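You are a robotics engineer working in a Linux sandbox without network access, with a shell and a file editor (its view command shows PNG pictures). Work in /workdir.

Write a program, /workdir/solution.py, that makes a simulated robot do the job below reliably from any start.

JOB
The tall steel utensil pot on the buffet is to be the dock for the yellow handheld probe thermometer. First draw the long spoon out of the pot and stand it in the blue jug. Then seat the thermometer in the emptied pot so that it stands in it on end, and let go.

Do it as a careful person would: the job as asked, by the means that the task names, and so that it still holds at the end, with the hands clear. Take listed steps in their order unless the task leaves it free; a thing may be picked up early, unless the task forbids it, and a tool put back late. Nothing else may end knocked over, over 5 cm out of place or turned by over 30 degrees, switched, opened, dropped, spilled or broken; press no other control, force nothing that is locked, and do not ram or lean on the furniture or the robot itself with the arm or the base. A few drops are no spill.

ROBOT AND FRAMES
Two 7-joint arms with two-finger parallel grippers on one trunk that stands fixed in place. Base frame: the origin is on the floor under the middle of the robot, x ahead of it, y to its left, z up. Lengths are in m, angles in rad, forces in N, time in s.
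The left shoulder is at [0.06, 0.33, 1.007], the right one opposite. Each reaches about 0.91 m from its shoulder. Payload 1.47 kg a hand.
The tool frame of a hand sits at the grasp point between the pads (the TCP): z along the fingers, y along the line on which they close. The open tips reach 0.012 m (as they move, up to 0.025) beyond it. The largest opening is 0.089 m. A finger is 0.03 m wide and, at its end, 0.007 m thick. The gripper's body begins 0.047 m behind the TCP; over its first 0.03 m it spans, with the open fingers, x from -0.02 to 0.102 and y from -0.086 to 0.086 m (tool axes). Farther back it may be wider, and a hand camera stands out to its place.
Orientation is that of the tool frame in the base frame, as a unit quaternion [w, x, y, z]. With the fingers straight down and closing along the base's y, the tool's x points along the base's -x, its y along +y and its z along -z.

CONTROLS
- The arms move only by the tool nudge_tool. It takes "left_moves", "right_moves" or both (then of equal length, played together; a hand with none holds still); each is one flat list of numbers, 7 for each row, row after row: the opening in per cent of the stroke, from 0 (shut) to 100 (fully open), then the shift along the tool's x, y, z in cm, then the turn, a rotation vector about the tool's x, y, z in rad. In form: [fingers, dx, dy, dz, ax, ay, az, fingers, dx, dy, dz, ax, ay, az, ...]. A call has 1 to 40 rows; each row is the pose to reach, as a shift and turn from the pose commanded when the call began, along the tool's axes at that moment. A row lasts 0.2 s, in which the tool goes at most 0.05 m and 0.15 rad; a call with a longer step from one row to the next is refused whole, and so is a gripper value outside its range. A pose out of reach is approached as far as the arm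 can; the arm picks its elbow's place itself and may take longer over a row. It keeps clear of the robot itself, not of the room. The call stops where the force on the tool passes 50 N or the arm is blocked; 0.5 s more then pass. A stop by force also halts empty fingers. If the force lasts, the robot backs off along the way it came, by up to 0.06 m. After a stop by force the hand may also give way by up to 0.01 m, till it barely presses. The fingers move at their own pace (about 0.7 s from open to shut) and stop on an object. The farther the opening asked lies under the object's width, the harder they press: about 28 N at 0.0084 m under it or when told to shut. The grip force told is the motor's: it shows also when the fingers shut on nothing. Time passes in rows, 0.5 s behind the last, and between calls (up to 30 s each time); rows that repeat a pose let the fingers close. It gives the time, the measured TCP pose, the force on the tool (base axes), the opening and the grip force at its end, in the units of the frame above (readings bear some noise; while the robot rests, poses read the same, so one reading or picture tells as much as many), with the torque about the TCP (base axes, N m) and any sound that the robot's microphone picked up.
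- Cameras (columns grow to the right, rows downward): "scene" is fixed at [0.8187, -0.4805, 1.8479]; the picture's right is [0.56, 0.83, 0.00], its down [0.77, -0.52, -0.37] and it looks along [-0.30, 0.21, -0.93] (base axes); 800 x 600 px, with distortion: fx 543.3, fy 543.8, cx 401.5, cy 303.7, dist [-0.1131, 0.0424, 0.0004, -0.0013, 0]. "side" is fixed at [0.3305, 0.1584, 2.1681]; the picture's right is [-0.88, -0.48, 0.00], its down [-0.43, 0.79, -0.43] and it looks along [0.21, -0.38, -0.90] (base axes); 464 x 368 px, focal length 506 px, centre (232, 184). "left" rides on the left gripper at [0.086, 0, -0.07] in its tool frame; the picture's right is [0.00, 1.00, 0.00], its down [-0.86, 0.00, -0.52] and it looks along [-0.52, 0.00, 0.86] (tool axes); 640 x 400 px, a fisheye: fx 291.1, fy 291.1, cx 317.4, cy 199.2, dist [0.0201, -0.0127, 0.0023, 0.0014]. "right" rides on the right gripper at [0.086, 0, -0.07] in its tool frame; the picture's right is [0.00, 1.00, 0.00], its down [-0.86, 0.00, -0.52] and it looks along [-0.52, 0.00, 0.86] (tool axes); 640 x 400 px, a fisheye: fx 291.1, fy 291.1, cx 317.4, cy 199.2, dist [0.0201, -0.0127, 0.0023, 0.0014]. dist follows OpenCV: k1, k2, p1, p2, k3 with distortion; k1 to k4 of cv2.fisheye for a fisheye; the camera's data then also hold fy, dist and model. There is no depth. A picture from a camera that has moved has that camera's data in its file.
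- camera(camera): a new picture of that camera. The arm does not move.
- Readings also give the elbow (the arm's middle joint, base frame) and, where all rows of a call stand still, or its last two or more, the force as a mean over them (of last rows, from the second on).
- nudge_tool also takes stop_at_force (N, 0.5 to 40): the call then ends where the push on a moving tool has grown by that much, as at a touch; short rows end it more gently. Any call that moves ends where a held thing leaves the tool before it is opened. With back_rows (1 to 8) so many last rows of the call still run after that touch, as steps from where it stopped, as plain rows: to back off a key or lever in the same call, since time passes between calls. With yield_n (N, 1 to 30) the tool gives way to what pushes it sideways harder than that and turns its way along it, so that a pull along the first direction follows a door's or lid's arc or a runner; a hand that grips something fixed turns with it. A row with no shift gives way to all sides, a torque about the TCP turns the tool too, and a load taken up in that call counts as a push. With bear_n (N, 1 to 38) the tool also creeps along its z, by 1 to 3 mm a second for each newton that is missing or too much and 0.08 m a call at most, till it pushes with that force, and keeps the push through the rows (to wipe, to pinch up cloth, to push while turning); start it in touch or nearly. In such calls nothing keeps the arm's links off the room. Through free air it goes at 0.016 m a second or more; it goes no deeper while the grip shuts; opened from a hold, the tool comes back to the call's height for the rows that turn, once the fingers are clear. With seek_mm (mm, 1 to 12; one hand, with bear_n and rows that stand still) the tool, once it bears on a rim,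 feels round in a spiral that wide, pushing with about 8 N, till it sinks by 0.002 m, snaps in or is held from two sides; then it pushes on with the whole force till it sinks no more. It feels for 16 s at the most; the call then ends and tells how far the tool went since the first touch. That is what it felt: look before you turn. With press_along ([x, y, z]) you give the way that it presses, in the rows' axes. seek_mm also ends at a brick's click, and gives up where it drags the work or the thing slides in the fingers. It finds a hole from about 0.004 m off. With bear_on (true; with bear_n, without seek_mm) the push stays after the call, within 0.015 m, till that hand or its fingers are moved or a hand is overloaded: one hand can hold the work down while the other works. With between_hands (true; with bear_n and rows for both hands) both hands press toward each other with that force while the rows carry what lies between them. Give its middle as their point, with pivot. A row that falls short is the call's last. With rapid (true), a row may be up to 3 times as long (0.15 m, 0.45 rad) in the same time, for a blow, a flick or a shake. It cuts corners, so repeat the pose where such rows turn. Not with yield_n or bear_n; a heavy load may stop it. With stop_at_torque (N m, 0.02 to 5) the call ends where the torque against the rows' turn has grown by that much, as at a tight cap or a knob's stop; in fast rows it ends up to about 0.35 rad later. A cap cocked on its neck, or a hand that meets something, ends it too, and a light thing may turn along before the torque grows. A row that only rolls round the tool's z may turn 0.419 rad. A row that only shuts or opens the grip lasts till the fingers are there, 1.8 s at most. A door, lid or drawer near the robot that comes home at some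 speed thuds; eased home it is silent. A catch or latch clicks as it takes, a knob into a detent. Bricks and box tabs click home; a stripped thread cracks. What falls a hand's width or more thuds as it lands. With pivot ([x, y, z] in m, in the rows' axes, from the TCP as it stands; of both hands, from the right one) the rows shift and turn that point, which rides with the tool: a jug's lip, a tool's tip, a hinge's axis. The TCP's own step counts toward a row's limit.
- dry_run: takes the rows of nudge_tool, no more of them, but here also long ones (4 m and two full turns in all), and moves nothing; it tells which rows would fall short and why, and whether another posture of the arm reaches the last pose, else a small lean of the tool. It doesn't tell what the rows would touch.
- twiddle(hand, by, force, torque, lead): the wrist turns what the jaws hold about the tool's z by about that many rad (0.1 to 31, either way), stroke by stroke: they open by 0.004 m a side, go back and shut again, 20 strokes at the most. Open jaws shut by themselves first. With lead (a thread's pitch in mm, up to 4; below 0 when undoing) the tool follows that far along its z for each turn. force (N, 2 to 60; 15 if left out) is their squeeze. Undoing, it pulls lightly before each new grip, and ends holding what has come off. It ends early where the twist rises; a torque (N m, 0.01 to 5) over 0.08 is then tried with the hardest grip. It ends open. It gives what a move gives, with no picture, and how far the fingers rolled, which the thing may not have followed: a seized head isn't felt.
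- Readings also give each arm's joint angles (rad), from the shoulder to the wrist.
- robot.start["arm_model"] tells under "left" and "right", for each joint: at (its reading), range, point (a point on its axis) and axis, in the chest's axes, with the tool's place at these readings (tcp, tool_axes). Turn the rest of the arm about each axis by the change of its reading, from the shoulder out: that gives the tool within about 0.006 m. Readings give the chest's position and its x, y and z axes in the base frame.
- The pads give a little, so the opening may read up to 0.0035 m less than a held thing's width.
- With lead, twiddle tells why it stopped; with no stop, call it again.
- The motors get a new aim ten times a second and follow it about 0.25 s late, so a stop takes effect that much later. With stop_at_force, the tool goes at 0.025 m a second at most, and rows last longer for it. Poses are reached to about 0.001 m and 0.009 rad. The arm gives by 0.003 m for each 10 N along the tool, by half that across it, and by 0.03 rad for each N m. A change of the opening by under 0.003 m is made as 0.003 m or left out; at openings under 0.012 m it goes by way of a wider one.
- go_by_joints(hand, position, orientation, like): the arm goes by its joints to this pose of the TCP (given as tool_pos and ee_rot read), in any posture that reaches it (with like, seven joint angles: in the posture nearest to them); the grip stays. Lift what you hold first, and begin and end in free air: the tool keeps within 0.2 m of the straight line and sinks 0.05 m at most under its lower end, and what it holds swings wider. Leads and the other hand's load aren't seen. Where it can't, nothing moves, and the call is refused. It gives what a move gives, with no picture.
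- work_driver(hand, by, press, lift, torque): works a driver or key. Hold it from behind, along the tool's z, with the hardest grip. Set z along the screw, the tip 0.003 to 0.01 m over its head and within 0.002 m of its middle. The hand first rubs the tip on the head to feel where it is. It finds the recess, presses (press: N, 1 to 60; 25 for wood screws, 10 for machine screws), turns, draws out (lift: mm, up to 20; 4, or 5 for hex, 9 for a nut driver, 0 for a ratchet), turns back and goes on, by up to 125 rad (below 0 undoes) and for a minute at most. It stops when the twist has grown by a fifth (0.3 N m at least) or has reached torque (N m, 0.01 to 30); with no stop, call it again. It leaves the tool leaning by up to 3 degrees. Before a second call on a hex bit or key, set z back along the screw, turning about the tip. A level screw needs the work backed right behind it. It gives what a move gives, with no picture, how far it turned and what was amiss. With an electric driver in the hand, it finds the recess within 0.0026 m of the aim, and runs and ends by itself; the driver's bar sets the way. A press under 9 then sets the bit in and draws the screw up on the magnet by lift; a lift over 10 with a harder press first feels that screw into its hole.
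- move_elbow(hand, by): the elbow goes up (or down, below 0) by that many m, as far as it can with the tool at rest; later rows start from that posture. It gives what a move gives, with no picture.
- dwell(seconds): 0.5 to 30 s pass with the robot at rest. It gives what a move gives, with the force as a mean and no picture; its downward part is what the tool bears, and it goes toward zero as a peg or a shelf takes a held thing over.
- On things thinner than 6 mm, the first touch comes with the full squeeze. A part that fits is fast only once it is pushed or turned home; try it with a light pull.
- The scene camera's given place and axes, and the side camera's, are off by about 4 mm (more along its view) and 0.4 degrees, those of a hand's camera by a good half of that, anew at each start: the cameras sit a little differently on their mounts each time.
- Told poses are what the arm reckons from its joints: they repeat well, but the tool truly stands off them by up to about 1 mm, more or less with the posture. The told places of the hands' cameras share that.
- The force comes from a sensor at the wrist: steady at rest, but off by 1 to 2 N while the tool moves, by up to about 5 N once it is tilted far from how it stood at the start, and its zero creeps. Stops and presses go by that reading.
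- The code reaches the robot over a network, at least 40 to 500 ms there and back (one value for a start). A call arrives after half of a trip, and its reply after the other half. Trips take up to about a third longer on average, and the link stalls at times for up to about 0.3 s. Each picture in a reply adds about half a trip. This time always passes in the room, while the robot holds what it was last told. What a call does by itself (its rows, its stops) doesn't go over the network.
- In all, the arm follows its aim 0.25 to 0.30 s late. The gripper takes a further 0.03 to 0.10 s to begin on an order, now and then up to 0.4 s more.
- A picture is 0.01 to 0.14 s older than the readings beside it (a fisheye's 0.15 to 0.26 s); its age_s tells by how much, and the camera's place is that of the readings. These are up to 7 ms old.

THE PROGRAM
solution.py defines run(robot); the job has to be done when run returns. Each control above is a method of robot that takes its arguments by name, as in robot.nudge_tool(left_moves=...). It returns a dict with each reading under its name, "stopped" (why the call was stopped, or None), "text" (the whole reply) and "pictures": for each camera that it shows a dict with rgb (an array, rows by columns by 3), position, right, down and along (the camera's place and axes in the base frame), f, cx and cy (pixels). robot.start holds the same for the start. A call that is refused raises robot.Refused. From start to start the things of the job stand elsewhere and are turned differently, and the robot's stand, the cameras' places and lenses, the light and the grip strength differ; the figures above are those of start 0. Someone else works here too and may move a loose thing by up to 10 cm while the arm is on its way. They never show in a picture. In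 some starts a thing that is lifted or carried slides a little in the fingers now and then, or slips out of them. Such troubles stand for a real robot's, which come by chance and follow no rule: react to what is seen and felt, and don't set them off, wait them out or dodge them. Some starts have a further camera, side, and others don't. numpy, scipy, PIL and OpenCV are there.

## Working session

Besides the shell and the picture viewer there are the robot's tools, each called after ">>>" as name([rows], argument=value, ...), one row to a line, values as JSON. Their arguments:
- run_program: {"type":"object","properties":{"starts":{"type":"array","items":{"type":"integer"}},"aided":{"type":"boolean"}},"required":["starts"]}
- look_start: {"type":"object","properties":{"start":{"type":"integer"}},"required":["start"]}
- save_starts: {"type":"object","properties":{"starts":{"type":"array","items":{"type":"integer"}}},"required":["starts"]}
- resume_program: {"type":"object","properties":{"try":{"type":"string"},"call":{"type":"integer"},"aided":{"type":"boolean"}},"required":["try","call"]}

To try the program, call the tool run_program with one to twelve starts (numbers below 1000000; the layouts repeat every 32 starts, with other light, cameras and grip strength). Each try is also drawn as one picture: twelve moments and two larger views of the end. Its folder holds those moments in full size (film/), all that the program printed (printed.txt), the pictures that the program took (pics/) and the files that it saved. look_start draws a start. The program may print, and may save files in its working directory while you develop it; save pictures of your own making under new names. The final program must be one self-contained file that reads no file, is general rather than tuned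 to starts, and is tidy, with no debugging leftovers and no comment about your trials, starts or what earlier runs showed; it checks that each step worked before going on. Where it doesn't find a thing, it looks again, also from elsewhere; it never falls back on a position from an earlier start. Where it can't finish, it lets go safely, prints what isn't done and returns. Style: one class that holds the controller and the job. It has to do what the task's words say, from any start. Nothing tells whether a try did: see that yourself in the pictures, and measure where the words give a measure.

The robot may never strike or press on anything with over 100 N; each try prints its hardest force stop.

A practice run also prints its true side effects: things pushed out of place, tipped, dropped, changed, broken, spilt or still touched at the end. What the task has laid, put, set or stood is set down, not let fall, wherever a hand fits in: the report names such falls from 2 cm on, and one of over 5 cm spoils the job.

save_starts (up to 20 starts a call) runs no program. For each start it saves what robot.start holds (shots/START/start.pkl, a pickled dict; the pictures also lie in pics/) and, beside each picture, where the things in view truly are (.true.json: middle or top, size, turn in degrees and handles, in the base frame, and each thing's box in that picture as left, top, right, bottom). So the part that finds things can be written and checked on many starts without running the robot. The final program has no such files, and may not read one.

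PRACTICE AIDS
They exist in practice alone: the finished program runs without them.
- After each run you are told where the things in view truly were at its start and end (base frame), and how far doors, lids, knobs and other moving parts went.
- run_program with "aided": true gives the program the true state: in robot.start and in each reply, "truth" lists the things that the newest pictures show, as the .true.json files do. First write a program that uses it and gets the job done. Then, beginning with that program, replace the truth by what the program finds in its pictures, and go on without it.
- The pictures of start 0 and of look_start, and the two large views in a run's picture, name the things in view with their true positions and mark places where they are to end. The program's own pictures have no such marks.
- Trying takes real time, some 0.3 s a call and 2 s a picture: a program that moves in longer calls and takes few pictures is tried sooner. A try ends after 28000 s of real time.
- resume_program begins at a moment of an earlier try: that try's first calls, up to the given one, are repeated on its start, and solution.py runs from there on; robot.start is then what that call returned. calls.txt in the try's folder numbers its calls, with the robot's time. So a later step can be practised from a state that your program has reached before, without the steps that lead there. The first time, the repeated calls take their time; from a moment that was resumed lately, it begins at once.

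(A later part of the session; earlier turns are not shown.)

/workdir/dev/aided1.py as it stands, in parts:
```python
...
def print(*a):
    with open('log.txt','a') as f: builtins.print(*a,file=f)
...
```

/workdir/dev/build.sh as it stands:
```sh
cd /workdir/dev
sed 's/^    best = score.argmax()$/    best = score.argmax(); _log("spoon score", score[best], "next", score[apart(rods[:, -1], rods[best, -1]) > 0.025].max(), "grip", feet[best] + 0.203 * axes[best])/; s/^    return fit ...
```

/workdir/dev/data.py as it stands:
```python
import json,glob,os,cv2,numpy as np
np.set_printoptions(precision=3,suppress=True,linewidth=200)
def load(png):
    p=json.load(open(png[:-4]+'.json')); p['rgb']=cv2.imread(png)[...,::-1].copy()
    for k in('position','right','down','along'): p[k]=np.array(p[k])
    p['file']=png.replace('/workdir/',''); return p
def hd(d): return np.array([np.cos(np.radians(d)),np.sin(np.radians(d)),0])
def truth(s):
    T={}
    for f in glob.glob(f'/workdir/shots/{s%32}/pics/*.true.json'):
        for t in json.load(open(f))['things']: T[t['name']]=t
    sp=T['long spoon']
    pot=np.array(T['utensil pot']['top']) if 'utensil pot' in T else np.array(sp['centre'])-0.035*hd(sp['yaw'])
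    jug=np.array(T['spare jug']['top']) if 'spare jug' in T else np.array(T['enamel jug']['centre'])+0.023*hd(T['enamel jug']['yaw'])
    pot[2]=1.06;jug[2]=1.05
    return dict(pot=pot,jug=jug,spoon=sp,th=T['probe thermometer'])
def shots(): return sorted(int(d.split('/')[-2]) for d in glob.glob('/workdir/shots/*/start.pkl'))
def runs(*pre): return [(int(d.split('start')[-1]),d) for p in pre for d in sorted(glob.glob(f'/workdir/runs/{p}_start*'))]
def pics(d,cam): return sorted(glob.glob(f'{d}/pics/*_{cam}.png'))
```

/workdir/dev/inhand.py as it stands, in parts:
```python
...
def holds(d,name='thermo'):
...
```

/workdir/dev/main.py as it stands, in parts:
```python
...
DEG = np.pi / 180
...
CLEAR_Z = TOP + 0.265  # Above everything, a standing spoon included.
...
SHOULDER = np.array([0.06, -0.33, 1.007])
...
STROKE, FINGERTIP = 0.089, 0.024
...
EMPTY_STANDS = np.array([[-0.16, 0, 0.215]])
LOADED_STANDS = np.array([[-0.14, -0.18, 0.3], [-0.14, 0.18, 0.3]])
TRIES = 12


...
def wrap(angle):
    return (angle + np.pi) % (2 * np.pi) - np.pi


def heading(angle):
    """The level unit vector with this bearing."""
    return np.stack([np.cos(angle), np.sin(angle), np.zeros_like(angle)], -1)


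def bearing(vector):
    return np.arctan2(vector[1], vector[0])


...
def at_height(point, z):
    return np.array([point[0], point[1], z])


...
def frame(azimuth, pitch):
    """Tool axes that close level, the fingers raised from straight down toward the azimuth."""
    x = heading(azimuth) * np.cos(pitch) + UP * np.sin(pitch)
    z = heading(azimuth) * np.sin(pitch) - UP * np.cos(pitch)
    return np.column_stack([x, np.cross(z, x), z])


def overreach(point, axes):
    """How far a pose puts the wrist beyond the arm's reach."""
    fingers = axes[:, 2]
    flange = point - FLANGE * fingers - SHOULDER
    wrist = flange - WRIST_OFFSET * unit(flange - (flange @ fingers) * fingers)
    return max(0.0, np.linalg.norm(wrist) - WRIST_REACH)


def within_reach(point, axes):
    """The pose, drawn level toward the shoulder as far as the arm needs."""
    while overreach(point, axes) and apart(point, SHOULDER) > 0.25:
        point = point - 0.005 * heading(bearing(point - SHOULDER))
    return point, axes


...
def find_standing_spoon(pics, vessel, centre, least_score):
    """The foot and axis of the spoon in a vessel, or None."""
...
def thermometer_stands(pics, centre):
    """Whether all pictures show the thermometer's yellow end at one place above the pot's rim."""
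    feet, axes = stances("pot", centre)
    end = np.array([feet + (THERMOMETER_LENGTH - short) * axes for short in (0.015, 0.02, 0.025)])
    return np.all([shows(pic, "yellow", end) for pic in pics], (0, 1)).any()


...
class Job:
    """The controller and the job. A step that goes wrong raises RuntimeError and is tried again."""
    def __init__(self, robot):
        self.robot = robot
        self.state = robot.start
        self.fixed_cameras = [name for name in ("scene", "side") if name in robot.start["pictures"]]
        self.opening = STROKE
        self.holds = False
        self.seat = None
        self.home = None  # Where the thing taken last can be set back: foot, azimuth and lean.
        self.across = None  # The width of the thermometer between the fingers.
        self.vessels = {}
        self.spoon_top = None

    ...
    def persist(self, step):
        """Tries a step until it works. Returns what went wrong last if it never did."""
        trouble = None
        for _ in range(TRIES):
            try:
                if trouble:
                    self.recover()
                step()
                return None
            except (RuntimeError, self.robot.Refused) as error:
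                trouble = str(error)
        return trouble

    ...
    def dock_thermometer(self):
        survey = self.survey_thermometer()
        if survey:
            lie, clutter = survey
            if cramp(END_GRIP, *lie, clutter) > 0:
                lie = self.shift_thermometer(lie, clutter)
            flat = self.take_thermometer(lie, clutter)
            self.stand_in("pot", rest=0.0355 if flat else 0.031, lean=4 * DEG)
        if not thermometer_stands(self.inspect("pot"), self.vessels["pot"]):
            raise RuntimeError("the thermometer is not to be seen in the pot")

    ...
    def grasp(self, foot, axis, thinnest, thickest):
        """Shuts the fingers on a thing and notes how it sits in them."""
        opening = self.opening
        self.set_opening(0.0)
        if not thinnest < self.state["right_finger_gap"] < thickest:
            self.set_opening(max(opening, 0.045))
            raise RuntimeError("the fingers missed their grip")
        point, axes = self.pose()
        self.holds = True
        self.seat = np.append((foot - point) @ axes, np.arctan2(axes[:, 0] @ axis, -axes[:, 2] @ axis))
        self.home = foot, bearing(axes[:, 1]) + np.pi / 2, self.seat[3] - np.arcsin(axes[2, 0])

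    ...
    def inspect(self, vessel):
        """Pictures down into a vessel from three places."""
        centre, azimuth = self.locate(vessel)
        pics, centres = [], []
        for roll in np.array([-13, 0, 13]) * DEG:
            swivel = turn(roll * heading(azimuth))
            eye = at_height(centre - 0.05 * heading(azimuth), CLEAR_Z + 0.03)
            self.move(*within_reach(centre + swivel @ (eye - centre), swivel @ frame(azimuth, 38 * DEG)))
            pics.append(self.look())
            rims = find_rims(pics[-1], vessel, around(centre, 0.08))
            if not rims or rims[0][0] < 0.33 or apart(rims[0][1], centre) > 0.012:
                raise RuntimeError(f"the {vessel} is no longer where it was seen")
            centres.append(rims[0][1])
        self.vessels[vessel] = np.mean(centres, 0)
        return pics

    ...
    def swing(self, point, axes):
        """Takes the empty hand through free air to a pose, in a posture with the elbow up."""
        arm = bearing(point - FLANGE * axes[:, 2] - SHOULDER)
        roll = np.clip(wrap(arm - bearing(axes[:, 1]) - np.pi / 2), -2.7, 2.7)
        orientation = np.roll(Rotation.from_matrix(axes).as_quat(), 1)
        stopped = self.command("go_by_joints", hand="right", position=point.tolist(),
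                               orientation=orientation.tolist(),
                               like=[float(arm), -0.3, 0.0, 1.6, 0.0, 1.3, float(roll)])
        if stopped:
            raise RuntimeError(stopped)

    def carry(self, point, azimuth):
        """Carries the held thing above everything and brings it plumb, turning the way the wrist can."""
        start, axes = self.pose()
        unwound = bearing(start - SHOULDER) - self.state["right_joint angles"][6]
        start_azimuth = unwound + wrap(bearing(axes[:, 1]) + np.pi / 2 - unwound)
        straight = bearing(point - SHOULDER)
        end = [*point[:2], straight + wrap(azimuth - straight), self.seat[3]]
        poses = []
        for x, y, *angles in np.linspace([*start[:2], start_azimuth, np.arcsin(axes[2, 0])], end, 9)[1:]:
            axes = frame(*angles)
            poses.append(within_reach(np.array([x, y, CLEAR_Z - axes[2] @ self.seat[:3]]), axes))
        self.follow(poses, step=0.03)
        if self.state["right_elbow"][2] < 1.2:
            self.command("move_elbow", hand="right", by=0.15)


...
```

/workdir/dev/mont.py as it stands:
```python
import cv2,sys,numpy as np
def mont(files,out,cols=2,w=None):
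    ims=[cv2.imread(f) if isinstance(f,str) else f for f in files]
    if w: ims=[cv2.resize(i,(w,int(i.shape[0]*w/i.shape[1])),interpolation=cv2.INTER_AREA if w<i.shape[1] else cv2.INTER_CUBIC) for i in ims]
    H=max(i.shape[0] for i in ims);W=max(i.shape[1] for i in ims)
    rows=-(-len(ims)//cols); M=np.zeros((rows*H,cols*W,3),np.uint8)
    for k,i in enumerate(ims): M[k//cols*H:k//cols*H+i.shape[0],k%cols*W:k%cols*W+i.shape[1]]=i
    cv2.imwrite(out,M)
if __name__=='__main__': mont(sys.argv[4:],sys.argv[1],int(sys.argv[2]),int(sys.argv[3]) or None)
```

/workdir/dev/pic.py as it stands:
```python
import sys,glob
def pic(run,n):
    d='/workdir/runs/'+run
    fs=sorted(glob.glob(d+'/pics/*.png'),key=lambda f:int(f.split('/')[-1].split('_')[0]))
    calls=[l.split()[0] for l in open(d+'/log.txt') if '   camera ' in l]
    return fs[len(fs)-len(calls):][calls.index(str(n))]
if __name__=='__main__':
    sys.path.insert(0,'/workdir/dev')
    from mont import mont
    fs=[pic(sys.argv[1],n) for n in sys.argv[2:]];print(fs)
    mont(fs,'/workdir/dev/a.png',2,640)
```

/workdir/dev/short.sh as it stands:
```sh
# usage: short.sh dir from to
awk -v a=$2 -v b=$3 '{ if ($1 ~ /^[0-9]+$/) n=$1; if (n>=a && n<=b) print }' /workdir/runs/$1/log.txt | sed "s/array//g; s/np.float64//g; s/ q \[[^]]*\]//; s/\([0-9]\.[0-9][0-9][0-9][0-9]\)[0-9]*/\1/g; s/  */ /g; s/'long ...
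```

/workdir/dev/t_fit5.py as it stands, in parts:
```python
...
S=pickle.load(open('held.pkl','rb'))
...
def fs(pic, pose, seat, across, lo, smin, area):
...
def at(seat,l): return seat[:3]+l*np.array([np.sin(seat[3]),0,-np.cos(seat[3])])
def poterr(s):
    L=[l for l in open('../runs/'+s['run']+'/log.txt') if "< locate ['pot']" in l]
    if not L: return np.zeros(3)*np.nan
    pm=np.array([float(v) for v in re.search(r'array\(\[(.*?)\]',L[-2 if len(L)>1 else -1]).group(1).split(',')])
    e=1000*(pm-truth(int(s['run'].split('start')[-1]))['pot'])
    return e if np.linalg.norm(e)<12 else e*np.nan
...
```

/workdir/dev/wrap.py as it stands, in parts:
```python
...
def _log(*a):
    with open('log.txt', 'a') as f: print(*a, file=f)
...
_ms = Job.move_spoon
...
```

View /workdir/dev/a.png

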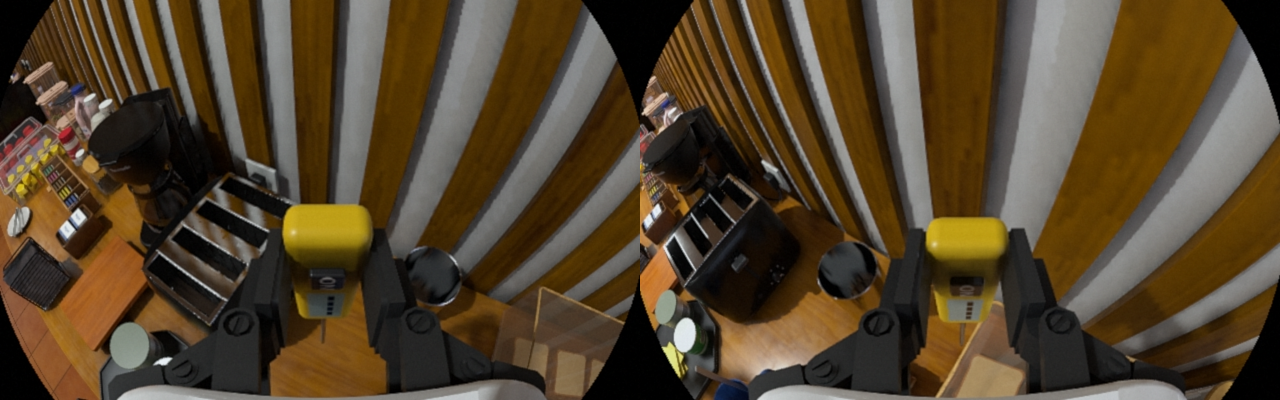

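```bash
cd /workdir/dev; python3 heldset.py > /dev/null; cat > t_fit7.py <<'E'
from t_fit5 import *
import main
wood=[k for k,s in enumerate(S) if s['run'][:3]>='024' and s['flat'] and s['pose'][0][2]>1.3]
E=[]
for k in wood:
    s=S[k]; q,res,px,m=fs(s['pic'],s['pose'],np.array([-.176,0,.086,70*DEG]),.032,4.5,.6,50)
    d=1000*(at(q,.156)-at(s['seat'],.156)); pe=poterr(s); ah=heading(bearing(s['pose'][1][:,1])+np.pi/2)
    n=1000*(at(np.array([-.176,0,.086,70*DEG]),.156)-at(s['seat'],.156))
    e=np.array([d@[.94,0,-.34],d[1],d@[.34,0,.94],(q[3]-s['seat'][3])/DEG,res,pe@ah,d@[.34,0,.94]-pe@ah,n@[.34,0,.94]-pe@ah,q[3]/DEG]);E.append(e)
    print(s['run'],e)
E=np.array(E);print(np.nanmean(E,0),np.nanstd(E,0))
E
python3 t_fit7.py
```

```text
024_start0 [ 2.4  0.5  0.7 -0.7  0.5  0.3  0.4 -6.1 63.4]
024_start12 [  2.8   2.1   1.9  -0.4   0.3   2.7  -0.8 -10.1  62.9]
024_start17 [-0.9  2.7 -0.1  0.   0.6 -1.7  1.7  1.6 70.6]
024_start40 [ 5.1 -0.4 -0.2 -1.7  0.4  2.7 -2.9 -5.7 66.5]
024_start40 [ 4.2 -0.2  0.5 -1.   0.3  2.7 -2.2 -3.  69. ]
024_start50 [-1.2  2.1  3.6 -0.4  0.6  2.4  1.2 -3.7 69.8]
025_start65 [-0.2  2.   0.9 -0.7  0.7  0.4  0.5 -0.6 68.7]
025_start66 [ 1.   1.2  1.4 -0.6  0.4  0.2  1.1 -0.5 69.4]
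025_start67 [-3.1  2.2  7.3 -0.4  0.2  2.   5.4 -1.6 69.3]
025_start68 [ 3.1  5.4  0.4 -1.1  2.7  0.8 -0.4 -1.5 68.9]
025_start68 [ 2.2  6.   0.4  0.3  0.3  2.8 -2.4 -3.2 69.9]
025_start68 [ 3.2  5.3  0.3 -1.   3.   0.9 -0.6 -1.5 69.1]
025_start68 [-0.6  5.4  1.3 -0.3  0.9  5.4 -4.2 -6.6 69.9]
025_start68 [-0.1  6.   0.2 -0.1  0.5  0.8 -0.6 -2.1 70. ]
025_start69 [-0.1  1.5 -1.6 -1.3  0.5 -1.6 -0.  -3.7 65.9]
025_start71 [ 2.  -1.2  5.4 -1.2  0.4  4.4  1.  -5.5 68.2]
025_start74 [ 2.7  2.4 -0.3 -0.5  0.6 -1.1  0.8 -6.  63.2]
025_start75 [ 0.4  0.1 -0.8 -0.1  0.6 -0.6 -0.2  0.7 69.9]
025_start77 [-0.4 -0.1  3.7 -0.5  0.4  3.   0.7 -2.7 69.3]
025_start78 [-2.8 -0.7 -0.7  0.4  0.4 -2.2  1.6  1.6 70. ]
025_start80 [-2.4  1.4  2.5 -0.3  0.3 -0.5  3.   0.2 69.7]
025_start83 [-0.2  2.3  5.5 -0.2  0.5  4.3  1.2 -4.7 69.6]
[ 0.8  2.1  1.5 -0.5  0.7  1.3  0.2 -2.9 68.3] [2.2 2.2 2.2 0.5 0.7 2.1 2.  2.9 2.3]
```

```bash
cd /workdir; grep -h -m1 "spoon score" runs/025_start66/log.txt runs/025_start68/log.txt runs/025_start77/log.txt; grep -B12 -m1 "spoon score" runs/025_start66/log.txt | grep camera | cut -c1-100;  python3 - <<'E'
import sys,cv2,re
sys.path.insert(0,'dev')
from pic import pic
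from mont import mont
ims=[]
for r in ('025_start66','025_start68','025_start77'):
    L=open('runs/%s/log.txt'%r).read().split('spoon score')[0].split('\n')
    for l in [l for l in L if 'camera' in l][-3:]:
        ims.append(cv2.imread(pic(r,l.split()[0]))[60:300,170:470])
mont(ims,'dev/a.png',3,450)
E
```

```text
spoon score 0.3067506278508389 next 0.16527133791727763 grip [ 0.6487 -0.0934  1.0969]
spoon score 0.3610559090477993 next 0.267073973061444 grip [ 0.8787 -0.1221  1.1022]
spoon score 0.3802727657716473 next 0.22969137920249622 grip [ 0.8199 -0.3153  1.1041]
16    camera right [('long spoon', [0.661, -0.108, 1.02], 139.0, 9), ('probe thermometer', [0.361, -
19    camera right [('long spoon', [0.661, -0.108, 1.02], 139.0, 9), ('probe thermometer', [0.361, -
22    camera right [('long spoon', [0.661, -0.108, 1.02], 139.0, 9), ('probe thermometer', [0.361, -
25    camera right [('long spoon', [0.661, -0.108, 1.02], 139.0, 9), ('probe thermometer', [0.361, -
```

View /workdir/dev/a.png

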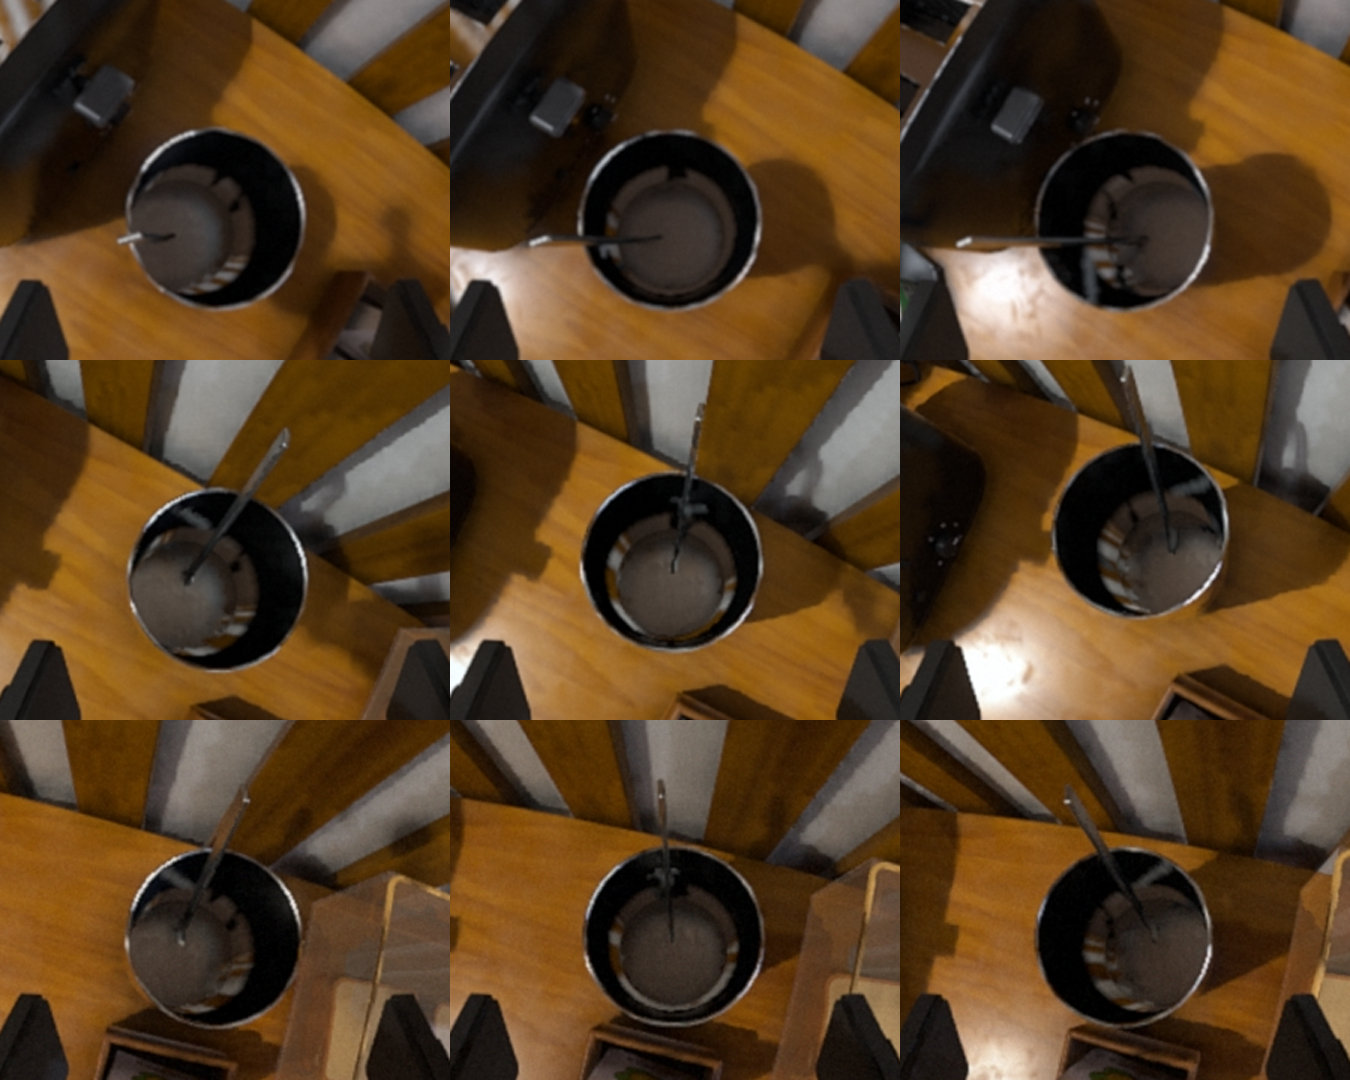

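```bash
cd /workdir/dev; cp main.py main_v25.py; python3 - <<'E'
s=open('main.py').read()
def rep(a,b):
    global s
    assert s.count(a)==1,(s.count(a),a)
    s=s.replace(a,b)
rep("[[-0.14, -0.18, 0.3], [-0.14, 0.18, 0.3]]","[[-0.15, -0.215, 0.3], [-0.15, 0.215, 0.3]]")
rep("rest=0.0355 if flat","rest=0.037 if flat")
rep('''        for _ in range(TRIES):
            try:
                if trouble:''','''        for attempt in range(TRIES):
            self.viewpoint = VIEWPOINTS[attempt % len(VIEWPOINTS)]
            try:
                if trouble:''')
rep('''        self.opening = STROKE
        self.holds = False
''','''        self.viewpoint = VIEWPOINTS[0]
        self.opening = STROKE
        self.holds = False
''')
rep("TRIES = 12\n","""# How far short of a vessel the TCP stays to look into it, from one attempt to the next.
VIEWPOINTS = (0.05, 0.01, 0.09)
TRIES = 12
""")
rep("centre - 0.05 * heading(azimuth), CLEAR_Z + 0.03","centre - self.viewpoint * heading(azimuth), CLEAR_Z + 0.03")
rep('''        start_azimuth = unwound + wrap(bearing(axes[:, 1]) + np.pi / 2 - unwound)
        straight = bearing(point - SHOULDER)
        end = [*point[:2], straight + wrap(azimuth - straight), self.seat[3]]
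        poses = []
        for x, y, *angles in np.linspace([*start[:2], start_azimuth, np.arcsin(axes[2, 0])], end, 9)[1:]:
            axes = frame(*angles)
            poses.append(within_reach(np.array([x, y, CLEAR_Z - axes[2] @ self.seat[:3]]), axes))
''','''        straight = bearing(point - SHOULDER)
        first = np.array([unwound + wrap(azimuth_of(axes) - unwound), pitch_of(axes)])
        last = np.array([straight + wrap(azimuth - straight), self.seat[3]])
        poses = []
        for k in np.arange(1, 9) / 8:  # The turn leads, so that the thing hangs before it passes over others.
            axes = frame(*(first + k * (last - first)))
            height = CLEAR_Z - axes[2] @ self.seat[:3]
            poses.append(within_reach(at_height(start + k * k * (point - start), height), axes))
''')
rep("wrap(arm - bearing(axes[:, 1]) - np.pi / 2)","wrap(arm - azimuth_of(axes))")
rep("foot, bearing(axes[:, 1]) + np.pi / 2, self.seat[3] - np.arcsin(axes[2, 0])","foot, azimuth_of(axes), self.seat[3] - pitch_of(axes)")
rep('''def overreach(point, axes):''','''def azimuth_of(axes):
    return bearing(axes[:, 1]) + np.pi / 2


def pitch_of(axes):
    return np.arcsin(axes[2, 0])


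def overreach(point, axes):''')
open('main.py','w').write(s)
E
cat > neg2.py <<'E'

_dt = Job.dock_thermometer
def _ms2(self):
    first = not self.vessels
    if first:
        for v in VIEWPOINTS[1:]:
            self.viewpoint = v
            _log('VIEW', v, 'jug empty'); find_standing_spoon(self.inspect("jug"), "jug", self.vessels["jug"], 0.3)
            _log('VIEW', v, 'pot full'); find_standing_spoon(self.inspect("pot"), "pot", self.vessels["pot"], 0.3)
        self.viewpoint = VIEWPOINTS[0]
    _ms(self)
    for v in VIEWPOINTS[1:]:
        self.viewpoint = v
        _log('VIEW', v, 'jug full'); find_standing_spoon(self.inspect("jug"), "jug", self.vessels["jug"], 0.3)
def _dt2(self):
    _dt(self)
    for v in VIEWPOINTS:
        self.viewpoint = v
        _log('VIEW', v, 'dock'); thermometer_stands(self.inspect("pot"), self.vessels["pot"])
Job.move_spoon = _ms2; Job.dock_thermometer = _dt2
E
sh build.sh; cat neg2.py >> ../solution.py; awk 'length>112' main.py
```

```text
(no output)
```

>>> run_program(starts=[98,100,113,106], aided=true)

```text
start 98: the program ran to its end; ended at 376 s after 270 calls; force stops 0; side effects: none; picture: runs/026_start98/film.png
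truly, at the start (base frame, m): long spoon middle [0.661, -0.108, 1.02], turned 139.0 degrees; spare jug top [0.446, -0.118, 0.905], turned -8.0 degrees; probe thermometer middle [0.361, -0.422, 0.909], turned -113.0 degrees; utensil pot top [0.687, -0.131, 0.904], turned 119.0 degrees; margarine tub lid middle [0.468, 0.069, 0.961], turned -66.0 degrees; cream cheese tub lid middle [0.468, 0.164, 0.981], turned -75.0 degrees; margarine tub middle [0.468, 0.069, 0.933], turned -66.0 degrees; cream cheese tub middle [0.468, 0.164, 0.943], turned -75.0 degrees; cheese slice middle [0.349, 0.089, 0.927], turned 66.0 degrees; cheese slice middle [0.361, 0.1, 0.921], turned 14.0 degrees; enamel jug middle [0.424, -0.115, 0.975], turned -8.0 degrees; thermometer button middle [0.394, -0.344, 0.921], slid to -0.0 (shut 0.0, open 0.003); cheese slice middle [0.349, 0.109, 0.924], turned 40.0 degrees; cheese platter middle [0.408, 0.104, 0.908], turned -90.0 degrees; cheese slice middle [0.351, 0.087, 0.918], turned -12.0 degrees; cheese slice middle [0.36, 0.104, 0.912], turned -64.0 degrees
truly, at the end (base frame, m): long spoon middle [0.462, -0.087, 1.021], turned -115.0 degrees; spare jug top [0.446, -0.118, 0.905], turned -8.0 degrees; probe thermometer middle [0.715, -0.115, 1.013], turned -149.0 degrees; utensil pot top [0.687, -0.131, 0.904], turned 119.0 degrees; thermometer button middle [0.713, -0.117, 1.099], slid to -0.0 (shut 0.0, open 0.003); enamel jug middle [0.424, -0.115, 0.975], turned -8.0 degrees; cream cheese tub lid middle [0.468, 0.164, 0.981], turned -75.0 degrees; jam pouch middle [0.591, -0.338, 0.977], turned -96.0 degrees; cheese slice middle [0.349, 0.109, 0.924], turned 40.0 degrees; cheese slice middle [0.349, 0.089, 0.927], turned 66.0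 degrees; jam pouch middle [0.643, -0.338, 0.977], turned -96.0 degrees; cheese slice middle [0.361, 0.1, 0.921], turned 14.0 degrees; cheese slice middle [0.347, 0.107, 0.915], turned -38.0 degrees; cream cheese tub middle [0.468, 0.164, 0.943], turned -75.0 degrees; cheese slice middle [0.351, 0.087, 0.918], turned -12.0 degrees; margarine tub lid middle [0.468, 0.069, 0.961], turned -66.0 degrees
truly, parts that move: thermometer button slides from 0 (shut) to 3 (open) mm: -0 at the start, -0 to -0 on the way, -0 at the end; toaster cancel button slides from 0 (shut) to 2 (open) mm: -0 at the start, -0 to -0 on the way, -0 at the end; toaster lever slides from 0 (shut) to 76 (open) mm: -0 at the start, -0 to -0 on the way, -0 at the end; toaster browning dial turns from 0 (shut) to 250 (open) degrees: 100 at the start, 100 to 100 on the way, 100 at the end; bread tongs arm turns from 0 (shut) to 14 (open) degrees: -0 at the start, -0 to -0 on the way, -0 at the end
trouble: dock_thermometer the thermometer is no longer where it was seen

start 100: the program ran to its end; ended at 377 s after 287 calls; force stops 0; side effects: none; picture: runs/026_start100/film.png
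truly, at the start (base frame, m): long spoon middle [0.859, -0.121, 1.02], turned 16.0 degrees; spare jug top [0.515, -0.11, 0.905], turned -178.0 degrees; probe thermometer middle [0.344, -0.467, 0.909], turned -92.0 degrees; thermometer button middle [0.347, -0.382, 0.921], slid to -0.0 (shut 0.0, open 0.003); enamel jug middle [0.538, -0.109, 0.975], turned -178.0 degrees; margarine tub lid middle [0.468, 0.169, 0.961], turned -66.0 degrees; margarine tub middle [0.468, 0.169, 0.933], turned -66.0 degrees; cheese slice middle [0.349, 0.189, 0.927], turned 66.0 degrees; cheese slice middle [0.351, 0.187, 0.918], turned -12.0 degrees; cheese slice middle [0.361, 0.2, 0.921], turned 14.0 degrees; cheese slice middle [0.353, 0.187, 0.909], turned -90.0 degrees; cheese slice middle [0.349, 0.209, 0.924], turned 40.0 degrees; cheese slice middle [0.36, 0.204, 0.912], turned -64.0 degrees; cheese slice middle [0.347, 0.207, 0.915], turned -38.0 degrees; cream cheese tub lid middle [0.468, 0.264, 0.981], turned -75.0 degrees; cheese platter middle [0.408, 0.204, 0.908], turned -90.0 degrees
truly, at the end (base frame, m): long spoon middle [0.536, -0.079, 1.022], turned 50.0 degrees; spare jug top [0.515, -0.11, 0.905], turned -178.0 degrees; probe thermometer middle [0.852, -0.117, 1.013], turned -150.0 degrees; cream cheese tub lid middle [0.468, 0.264, 0.981], turned -75.0 degrees; jam pouch middle [0.591, -0.239, 0.977], turned -96.0 degrees; enamel jug middle [0.538, -0.109, 0.975], turned -178.0 degrees; cheese slice middle [0.349, 0.189, 0.927], turned 66.0 degrees; cheese slice middle [0.349, 0.209, 0.924], turned 40.0 degrees; margarine tub lid middle [0.468, 0.169, 0.961], turned -66.0 degrees; cheese slice middle [0.361, 0.2, 0.921], turned 14.0 degrees; cheese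 slice middle [0.351, 0.187, 0.918], turned -12.0 degrees; cheese slice middle [0.347, 0.207, 0.915], turned -38.0 degrees; jam pouch middle [0.643, -0.239, 0.977], turned -96.0 degrees; cheese slice middle [0.36, 0.204, 0.912], turned -64.0 degrees; cheese slice middle [0.353, 0.187, 0.909], turned -90.0 degrees; cream cheese tub middle [0.468, 0.264, 0.943], turned -75.0 degrees
truly, parts that move: thermometer button slides from 0 (shut) to 3 (open) mm: -0 at the start, -0 to -0 on the way, -0 at the end; bread tongs arm turns from 0 (shut) to 14 (open) degrees: -0 at the start, -0 to -0 on the way, -0 at the end; toaster lever slides from 0 (shut) to 76 (open) mm: -0 at the start, -0 to -0 on the way, -0 at the end; toaster cancel button slides from 0 (shut) to 2 (open) mm: -0 at the start, -0 to -0 on the way, -0 at the end; toaster browning dial turns from 0 (shut) to 250 (open) degrees: 100 at the start, 100 to 100 on the way, 100 at the end; bread box lid turns from 0 (shut) to 88 (open) degrees: -0 at the start, -0 to -0 on the way, -0 at the end; toaster oven temperature dial turns from 0 (shut) to 270 (open) degrees: 0 at the start, 0 to 0 on the way, 0 at the end; toaster oven timer dial turns from 0 (shut) to 270 (open) degrees: -0 at the start, -0 to -0 on the way, -0 at the end
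trouble: dock_thermometer the held thing slipped out of the fingers
trouble: dock_thermometer the thermometer is no longer where it was seen

start 113: the program ran to its end; ended at 298 s after 235 calls; force stops 0; side effects: none; picture: runs/026_start113/film.png
truly, at the start (base frame, m): long spoon middle [0.843, -0.294, 1.02], turned 84.0 degrees; spare jug top [0.461, -0.257, 0.905], turned 94.0 degrees; probe thermometer middle [0.37, -0.53, 0.909], turned -90.0 degrees; utensil pot top [0.84, -0.329, 0.904], turned 64.0 degrees; cheese slice middle [0.349, 0.039, 0.927], turned 66.0 degrees; margarine tub lid middle [0.468, 0.019, 0.961], turned -66.0 degrees; cheese slice middle [0.351, 0.037, 0.918], turned -12.0 degrees; cheese slice middle [0.349, 0.059, 0.924], turned 40.0 degrees; cheese slice middle [0.361, 0.05, 0.921], turned 14.0 degrees; cheese slice middle [0.353, 0.037, 0.909], turned -90.0 degrees; cheese slice middle [0.347, 0.057, 0.915], turned -38.0 degrees; cheese slice middle [0.36, 0.054, 0.912], turned -64.0 degrees; margarine tub middle [0.468, 0.019, 0.933], turned -66.0 degrees; cream cheese tub lid middle [0.468, 0.114, 0.981], turned -75.0 degrees; cheese platter middle [0.408, 0.054, 0.908], turned -90.0 degrees; cream cheese tub middle [0.468, 0.114, 0.943], turned -75.0 degrees
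truly, at the end (base frame, m): long spoon middle [0.482, -0.229, 1.021], turned 52.0 degrees; spare jug top [0.461, -0.257, 0.905], turned 94.0 degrees; probe thermometer middle [0.874, -0.321, 1.014], turned -173.0 degrees; utensil pot top [0.842, -0.329, 0.904], turned 67.0 degrees; enamel jug middle [0.463, -0.28, 0.975], turned 94.0 degrees; cream cheese tub lid middle [0.468, 0.114, 0.981], turned -75.0 degrees; jam pouch middle [0.591, -0.388, 0.977], turned -96.0 degrees; napkin wad middle [0.384, 0.456, 0.983], turned -90.0 degrees; jam pouch middle [0.643, -0.388, 0.977], turned -96.0 degrees; cheese slice middle [0.349, 0.059, 0.924], turned 40.0 degrees; cream cheese tub middle [0.468, 0.114, 0.943], turned -75.0 degrees; napkin wad middle [0.384, 0.473, 0.98], turned -90.0 degrees; cheese slice middle [0.349, 0.039, 0.927], turned 66.0 degrees; cheese slice middle [0.361, 0.05, 0.921], turned 14.0 degrees; cheese slice middle [0.347, 0.057, 0.915], turned -38.0 degrees; cheese slice middle [0.36, 0.054, 0.912], turned -64.0 degrees
truly, parts that move: thermometer button slides from 0 (shut) to 3 (open) mm: -0 at the start, -0 to -0 on the way, -0 at the end; toaster cancel button slides from 0 (shut) to 2 (open) mm: -0 at the start, -0 to -0 on the way, -0 at the end; bread tongs arm turns from 0 (shut) to 14 (open) degrees: -0 at the start, -0 to -0 on the way, -0 at the end; bread box lid turns from 0 (shut) to 88 (open) degrees: -0 at the start, -0 to -0 on the way, -0 at the end; toaster browning dial turns from 0 (shut) to 250 (open) degrees: 100 at the start, 100 to 100 on the way, 100 at the end; toaster lever slides from 0 (shut) to 76 (open) mm: -0 at the start, -0 to -0 on the way, -0 at the end

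start 106: the program ran to its end; ended at 312 s after 250 calls; force stops 0; side effects: none; picture: runs/026_start106/film.png
truly, at the start (base frame, m): long spoon middle [0.668, -0.107, 1.02], turned -174.0 degrees; spare jug top [0.453, -0.207, 0.905], turned 12.0 degrees; probe thermometer middle [0.387, -0.416, 0.909], turned -173.0 degrees; utensil pot top [0.703, -0.103, 0.904], turned 166.0 degrees; napkin wad middle [0.384, 0.506, 0.983], turned -90.0 degrees; napkin wad middle [0.384, 0.523, 0.98], turned -90.0 degrees; napkin wad middle [0.384, 0.54, 0.977], turned -90.0 degrees; napkin wad middle [0.384, 0.558, 0.974], turned -90.0 degrees; sugar sachet middle [0.529, 0.551, 0.972], turned -89.0 degrees; sugar sachet middle [0.529, 0.551, 0.967], turned -90.0 degrees; enamel jug middle [0.431, -0.211, 0.975], turned 12.0 degrees; napkin holder middle [0.384, 0.532, 0.97], turned -90.0 degrees; sugar sachet middle [0.529, 0.551, 0.962], turned -89.0 degrees; sugar sachet middle [0.529, 0.551, 0.957], turned -89.0 degrees; sugar sachet middle [0.575, 0.551, 0.972], turned -91.0 degrees; sugar sachet middle [0.575, 0.551, 0.967], turned -91.0 degrees
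truly, at the end (base frame, m): long spoon middle [0.472, -0.175, 1.022], turned -121.0 degrees; spare jug top [0.454, -0.206, 0.905], turned 12.0 degrees; probe thermometer middle [0.722, -0.08, 1.013], turned -127.0 degrees; napkin wad middle [0.384, 0.506, 0.983], turned -90.0 degrees; napkin wad middle [0.384, 0.523, 0.98], turned -90.0 degrees; enamel jug middle [0.432, -0.211, 0.975], turned 12.0 degrees; napkin wad middle [0.384, 0.54, 0.977], turned -90.0 degrees; napkin wad middle [0.384, 0.558, 0.974], turned -90.0 degrees; napkin holder middle [0.384, 0.532, 0.97], turned -90.0 degrees; jam pouch middle [0.591, -0.339, 0.977], turned -96.0 degrees; thermometer button middle [0.72, -0.082, 1.099], slid to -0.0 (shut 0.0, open 0.003); jam pouch middle [0.643, -0.339, 0.977], turned -96.0 degrees; sugar sachet middle [0.529, 0.551, 0.972], turned -89.0 degrees; sugar sachet middle [0.529, 0.551, 0.967], turned -90.0 degrees; sugar sachet middle [0.529, 0.551, 0.962], turned -89.0 degrees; sugar sachet middle [0.529, 0.551, 0.957], turned -89.0 degrees
truly, parts that move: thermometer button slides from 0 (shut) to 3 (open) mm: -0 at the start, -0 to -0 on the way, -0 at the end; toaster lever slides from 0 (shut) to 76 (open) mm: -0 at the start, -0 to -0 on the way, -0 at the end; toaster browning dial turns from 0 (shut) to 250 (open) degrees: 100 at the start, 100 to 100 on the way, 100 at the end; bread tongs arm turns from 0 (shut) to 14 (open) degrees: -0 at the start, -0 to -0 on the way, -0 at the end; toaster cancel button slides from 0 (shut) to 2 (open) mm: -0 at the start, -0 to -0 on the way, -0 at the end
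```

```bash
cd /workdir; for d in runs/026_*; do echo $d; awk '/^VIEW/{printf "| %s %s %s:",$2,$3,$4; v=1} v&&/^spoon score/{printf " %.2f (%.2f) ",$3,$5; v=0} v&&/thermometer_stands/{printf " %s ",$4; v=0} END{print ""}' $d/log.txt; grep -A1 "seat fit" $d/log.txt | cut -c1-70; done; grep -B1 -A9 "slipped" runs/026_start100/log.txt | grep "STOP\|camera right" | sed 's/ q \[[^]]*\]//' | cut -c1-200; grep -B6 -m1 "no longer" runs/026_start100/log.txt | sed 's/ q \[[^]]*\]//' | cut -c1-170;  grep -A12 -m1 "no longer" runs/026_start100/log.txt | grep camera | cut -c1-170
```

```text
runs/026_start100
| 0.01 jug empty: 0.21 (0.19) | 0.01 pot full: 0.35 (0.26) | 0.09 jug empty: 0.22 (0.20) | 0.09 pot full: 0.47 (0.24) | 0.01 jug full: 0.42 (0.20) | 0.09 jug full: 0.52 (0.21) | 0.05 dock : True | 0.01 dock : True | 0.09 dock : True 
seat fit [-0.1691 -0.0031  0.106 ] 64.74764686814225 from [-0.176  -0.
< find_rims ['pot'] [(0.57, array([ 0.8226, -0.1273])), (0.25, array([
runs/026_start106
| 0.01 jug empty: 0.22 (0.16) | 0.01 pot full: 0.58 (0.23) | 0.09 jug empty: 0.22 (0.21) | 0.09 pot full: 0.26 (0.24) | 0.01 jug full: 0.51 (0.22) | 0.09 jug full: 0.54 (0.26) | 0.05 dock : True | 0.01 dock : True | 0.09 dock : True 
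seat fit [-0.1675 -0.0002  0.1073] 64.7789196335972 from [-0.1754 -0.0
< find_rims ['pot'] [(0.65, array([ 0.7058, -0.0983])), (0.22, array([
runs/026_start113
| 0.01 jug empty: 0.23 (0.18) | 0.01 pot full: 0.57 (0.24) | 0.09 jug empty: 0.18 (0.15) | 0.09 pot full: 0.50 (0.27) | 0.01 jug full: 0.54 (0.24) | 0.09 jug full: 0.58 (0.20) | 0.05 dock : True | 0.01 dock : True | 0.09 dock : True 
seat fit [-0.1761 -0.0013  0.0867] 69.36604835549238 from [-0.1768 -0.
< find_rims ['pot'] [(0.55, array([ 0.8413, -0.3278])), (0.25, array([
runs/026_start98
| 0.01 jug empty: 0.24 (0.14) | 0.01 pot full: 0.50 (0.20) | 0.09 jug empty: 0.24 (0.20) | 0.09 pot full: 0.41 (0.24) | 0.01 jug full: 0.54 (0.23) | 0.09 jug full: 0.53 (0.26) | 0.05 dock : True | 0.01 dock : True | 0.09 dock : True 
seat fit [-0.1715  0.      0.1004] 66.60480870420402 from [-0.176   0.
< find_rims ['pot'] [(0.6, array([ 0.6911, -0.132 ])), (0.3, array([ 0
166    nudge  t 215.5 [0.3636, -0.3822, 0.9549] F [0.7, -0.2, -0.8] gap 0.0 4.4 elb 1.2781 STOP stopped in row 5 (right hand): the held thing left the tool; the commanded pose is now the measured one 
172    camera right [('long spoon', [0.536, -0.079, 1.022], 50.0, 7), ('probe thermometer', [0.339, -0.464, 0.909], -97.0, 0)]
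184    go_by  t 238.0 [0.3499, -0.3775, 1.2345] F [0.7, -0.1, -0.6] gap 0.0887 0.0 elb 1.2892  
185    nudge  t 239.7 [0.3499, -0.3777, 1.07] F [0.8, -0.1, -0.5] gap 0.0555 0.1 elb 1.2699  
187    camera right [('long spoon', [0.536, -0.079, 1.022], 50.0, 7), ('probe thermometer', [0.339, -0.464, 0.909], -97.0, 0)]
188    nudge 4 t 245.7 [0.3462, -0.3779, 0.9702] F [0.8, 0.1, -0.9] gap 0.0555 0.0 elb 1.2719  
190    camera right [('long spoon', [0.536, -0.079, 1.022], 50.0, 7), ('probe thermometer', [0.433, -0.503, 0.909], -84.0, 0)]
< still_lies [] False
TROUBLE dock_thermometer the thermometer is no longer where it was seen
196    camera right [('long spoon', [0.536, -0.079, 1.022], 50.0, 7), ('probe thermometer', [0.433, -0.503, 0.909], -84.0, 0)]
197    camera scene [('long spoon', [0.536, -0.079, 1.022], 50.0, 7), ('probe thermometer', [0.433, -0.503, 0.909], -84.0, 0)]
198    camera side [('long spoon', [0.536, -0.079, 1.022], 50.0, 7), ('probe thermometer', [0.433, -0.503, 0.909], -84.0, 0)]
```

```bash
cd /workdir/dev; python3 - <<'E'
import glob,numpy as np
from inhand import holds
out=[]
for d in sorted(glob.glob('../runs/02[0456]_start*')+glob.glob('../runs/01[279]_start*')):
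    o,fin=holds(d,'spoon')
    o=[x for x in o if x[4][0]<0.013]
    if o: f,r,pi,x,g=o[-1]; out.append('%s:%.0f/t%s->%s'%(d.split('start')[-1],1000*np.linalg.norm(r),x[3],fin[3]))
print(' '.join(out))
E
```

```text
10:89/t12->12 13:90/t8->9 16:91/t8->11 2:91/t8->9 3:100/t10->10 4:90/t9->9 5:95/t10->10 6:90/t9->9 11:91/t6->10 12:90/t5->11 14:89/t9->10 15:90/t5->6 35:90/t9->11 38:90/t5->7 48:90/t7->10 18:88/t10->11 19:91/t9->9 32:91/t11->13 43:91/t9->10 44:89/t8->9 46:93/t12->10 49:92/t10->13 70:102/t5->6 0:90/t11->12 17:128/t15->15 18:88/t10->11 33:98/t5->7 40:89/t11->11 47:90/t11->13 50:92/t9->10 0:97/t11->12 12:90/t8->10 17:93/t8->10 18:89/t10->11 40:92/t11->11 50:90/t10->11 65:89/t11->13 66:90/t7->8 67:91/t9->10 68:92/t6->6 69:99/t10->11 71:89/t8->11 74:95/t10->10 75:91/t10->10 77:89/t9->9 78:91/t9->10 80:89/t7->10 83:90/t9->10 100:91/t6->7 106:94/t9->8 113:89/t7->10 98:92/t10->10
```

```bash
cd /workdir; ls runs/020_start18 | head; sh dev/short.sh 026_start106 175 200 150 | grep "nudge\|elbow" | head -12; for d in runs/026_*; do grep -B4 "seat fit" $d/log.txt | grep "nudge\|move_" | tail -1 | cut -c1-170; done; grep -c "move_ " runs/026_*/log.txt
```

```text
calls.txt
film
film.png
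log.txt
pics
printed.txt
solution.py
175 nudge 4 t 216.4 [0.4699, -0.4088, 0.9701] F [0.1, 0.2, 0.1] gap 0.0572 0.1 
178 nudge 4 t 219.8 [0.4688, -0.4088, 0.9301] F [0.3, 0.1, 0.0] gap 0.0572 0.1 
179 nudge t 221.7 [0.4685, -0.409, 0.9295] F [0.2, -0.1, 0.0] gap 0.032 16.6 
180 nudge t 222.7 [0.4685, -0.409, 0.9295] F [0.2, 0.0, -0.2] gap 0.032 27.5 
181 nudge t 224.7 [0.4694, -0.4085, 0.956] F [0.2, 0.0, -1.1] gap 0.032 27.6 
182 nudge t 227.3 [0.4691, -0.4078, 1.1866] F [0.2, 0.0, -0.7] gap 0.032 27.2 
183 nudge t 232.7 [0.7187, -0.3502, 1.3604] F [-0.3, -0.4, -0.5] gap 0.032 27.5 
186 nudge t 236.9 [0.6868, -0.1205, 1.2916] F [0.0, -0.5, -0.5] gap 0.032 26.7 
187 nudge 4 t 244.1 [0.7056, -0.1002, 1.1325] F [-0.2, -0.1, -0.7] gap 0.032 27.6 
190 nudge t 246.9 [0.7123, -0.0908, 1.1202] F [-0.1, -0.2, -0.8] gap 0.032 27.0 
191 nudge 2 t 249.6 [0.7123, -0.0903, 1.105] F [0.2, -0.6, 0.4] gap 0.032 26.8 STOP stopped in row 11 (right hand): the force on the tool changed by a
192 nudge 2 t 250.8 [0.7122, -0.0903, 1.105] F [0.2, -0.2, 0.5] gap 0.032 27.7 STOP stopped in row 3 (right hand): the force on the tool changed by as
220    nudge  t 298.1 [0.786, -0.3876, 1.3595] q [-0.47, 0.5, 0.42, 0.86, 0.63, 0.87, -0.87] F [-1.0, -0.8, -1.5] gap 0.032 27.3 elb 1.2421  
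183    nudge  t 232.7 [0.7187, -0.3502, 1.3604] q [-0.4, 0.45, 0.09, 0.84, 1.09, 1.36, -1.18] F [-0.3, -0.4, -0.5] gap 0.032 27.5 elb 1.248  
168    nudge  t 217.0 [0.6415, -0.1548, 1.36] q [-0.82, -0.3, 0.96, 1.73, 0.55, 0.38, -0.32] F [-0.1, -2.2, -1.5] gap 0.0319 24.5 elb 1.296  
203    nudge  t 287.5 [0.6717, -0.3945, 1.3611] q [-0.01, 0.03, -0.34, 1.42, 1.07, 1.0, -1.17] F [0.3, -1.2, -1.7] gap 0.0319 26.8 elb 1.298  
runs/026_start100/log.txt:0
runs/026_start106/log.txt:0
runs/026_start113/log.txt:0
runs/026_start98/log.txt:0
```

```bash
cd /workdir; python3 -m pyflakes dev/main.py 2>&1 | head; wc -l dev/main.py; sed -n 1,50p dev/main.py
```

```text
python3.13: No module named pyflakes
836 dev/main.py
"""Stand the long spoon in the blue jug, then dock the probe thermometer in the utensil pot.

The right arm does the work and the left one is moved aside. Lengths are in m and angles in rad,
in the base frame. A pose is a pair of the TCP and the tool's axes (the columns of a matrix).
A seat tells how a thing sits in the fingers: x, y and z of its foot in the tool frame, and the
pitch of the tool at which it hangs plumb.
"""
import cv2
import numpy as np
from scipy.optimize import least_squares
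from scipy.spatial import cKDTree
from scipy.spatial.transform import Rotation

DEG = np.pi / 180
UP = np.array([0.0, 0.0, 1.0])

# The buffet and the sizes of the things on it.
TOP = 0.900
BUFFET = (0.15, 1.00, -0.85, 0.35)
VESSEL_FLOOR = TOP + 0.004
RIM_Z = {"pot": TOP + 0.160, "jug": TOP + 0.150}
RIM_RADIUS = {"pot": 0.0500, "jug": 0.0475}
SPOON_LENGTH = 0.235
THERMOMETER_LENGTH = 0.220
BODY_LENGTH, BODY_WIDTH, BODY_DEPTH, BODY_FILLET = 0.100, 0.032, 0.018, 0.006
TO_TIP = THERMOMETER_LENGTH - BODY_LENGTH / 2  # From the middle of the body.
CLEAR_Z = TOP + 0.265  # Above everything, a standing spoon included.

# The range of hue in degrees from that of the buffet's wood, and the least saturation.
WARM_COLOURS = {"wood": (-5.5, 8, 0.42), "yellow": (8, 35, 0.42), "shaded yellow": (4.5, 35, 0.6)}

# The right arm. The hand's bulk is a set of balls in the tool frame: x, y, z and radius.
SHOULDER = np.array([0.06, -0.33, 1.007])
FLANGE, WRIST_OFFSET, WRIST_REACH = 0.247, 0.076, 0.630
STROKE, FINGERTIP = 0.089, 0.024
HAND = np.array([[0, -0.05, -0.045, 0.025], [0, 0.05, -0.045, 0.025], [0, 0, -0.09, 0.054],
                 [0, 0, -0.15, 0.045], [-0.045, 0, -0.1, 0.025], [0.06, 0, -0.09, 0.02],
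                 [0.093, 0, -0.088, 0.02]])
STRADDLE = 0.056  # The opening with which the fingers go down around the thermometer.
OPEN_TIPS = np.array([[x, side * STRADDLE / 2, FINGERTIP] for x in (-0.012, 0, 0.012) for side in (-1, 1)])

# Bearings from the shoulder in which the hand's camera searches the buffet.
LOOKOUTS = np.array([10, -20, 35, -45]) * DEG
# Places of the TCP, from a vessel's rim, at which the camera sees past the fingers and their load.
EMPTY_STANDS = np.array([[-0.16, 0, 0.215]])
LOADED_STANDS = np.array([[-0.15, -0.215, 0.3], [-0.15, 0.215, 0.3]])
# How far short of a vessel the TCP stays to look into it, from one attempt to the next.
VIEWPOINTS = (0.05, 0.01, 0.09)
TRIES = 12
```

```bash
cd /workdir; cp dev/main.py solution.py; python3 - <<'E'
import ast,re
s=open('solution.py').read(); t=ast.parse(s)
names=[n.name for n in ast.walk(t) if isinstance(n,ast.FunctionDef)]+re.findall(r'\b[A-Z][A-Z_]{2,}\b',s)
print([n for n in set(names) if len(re.findall(r'\b%s\b'%n,s))<2])
print([w for w in ('truth','open(','_log','pickle','json') if w in s])
E
```

```text
['CHAIN_APPROX_SIMPLE', 'MORPH_ELLIPSE', 'INTER_LINEAR', 'RETR_EXTERNAL', 'BORDER_CONSTANT', '__init__', 'MORPH_ERODE']
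[]
```

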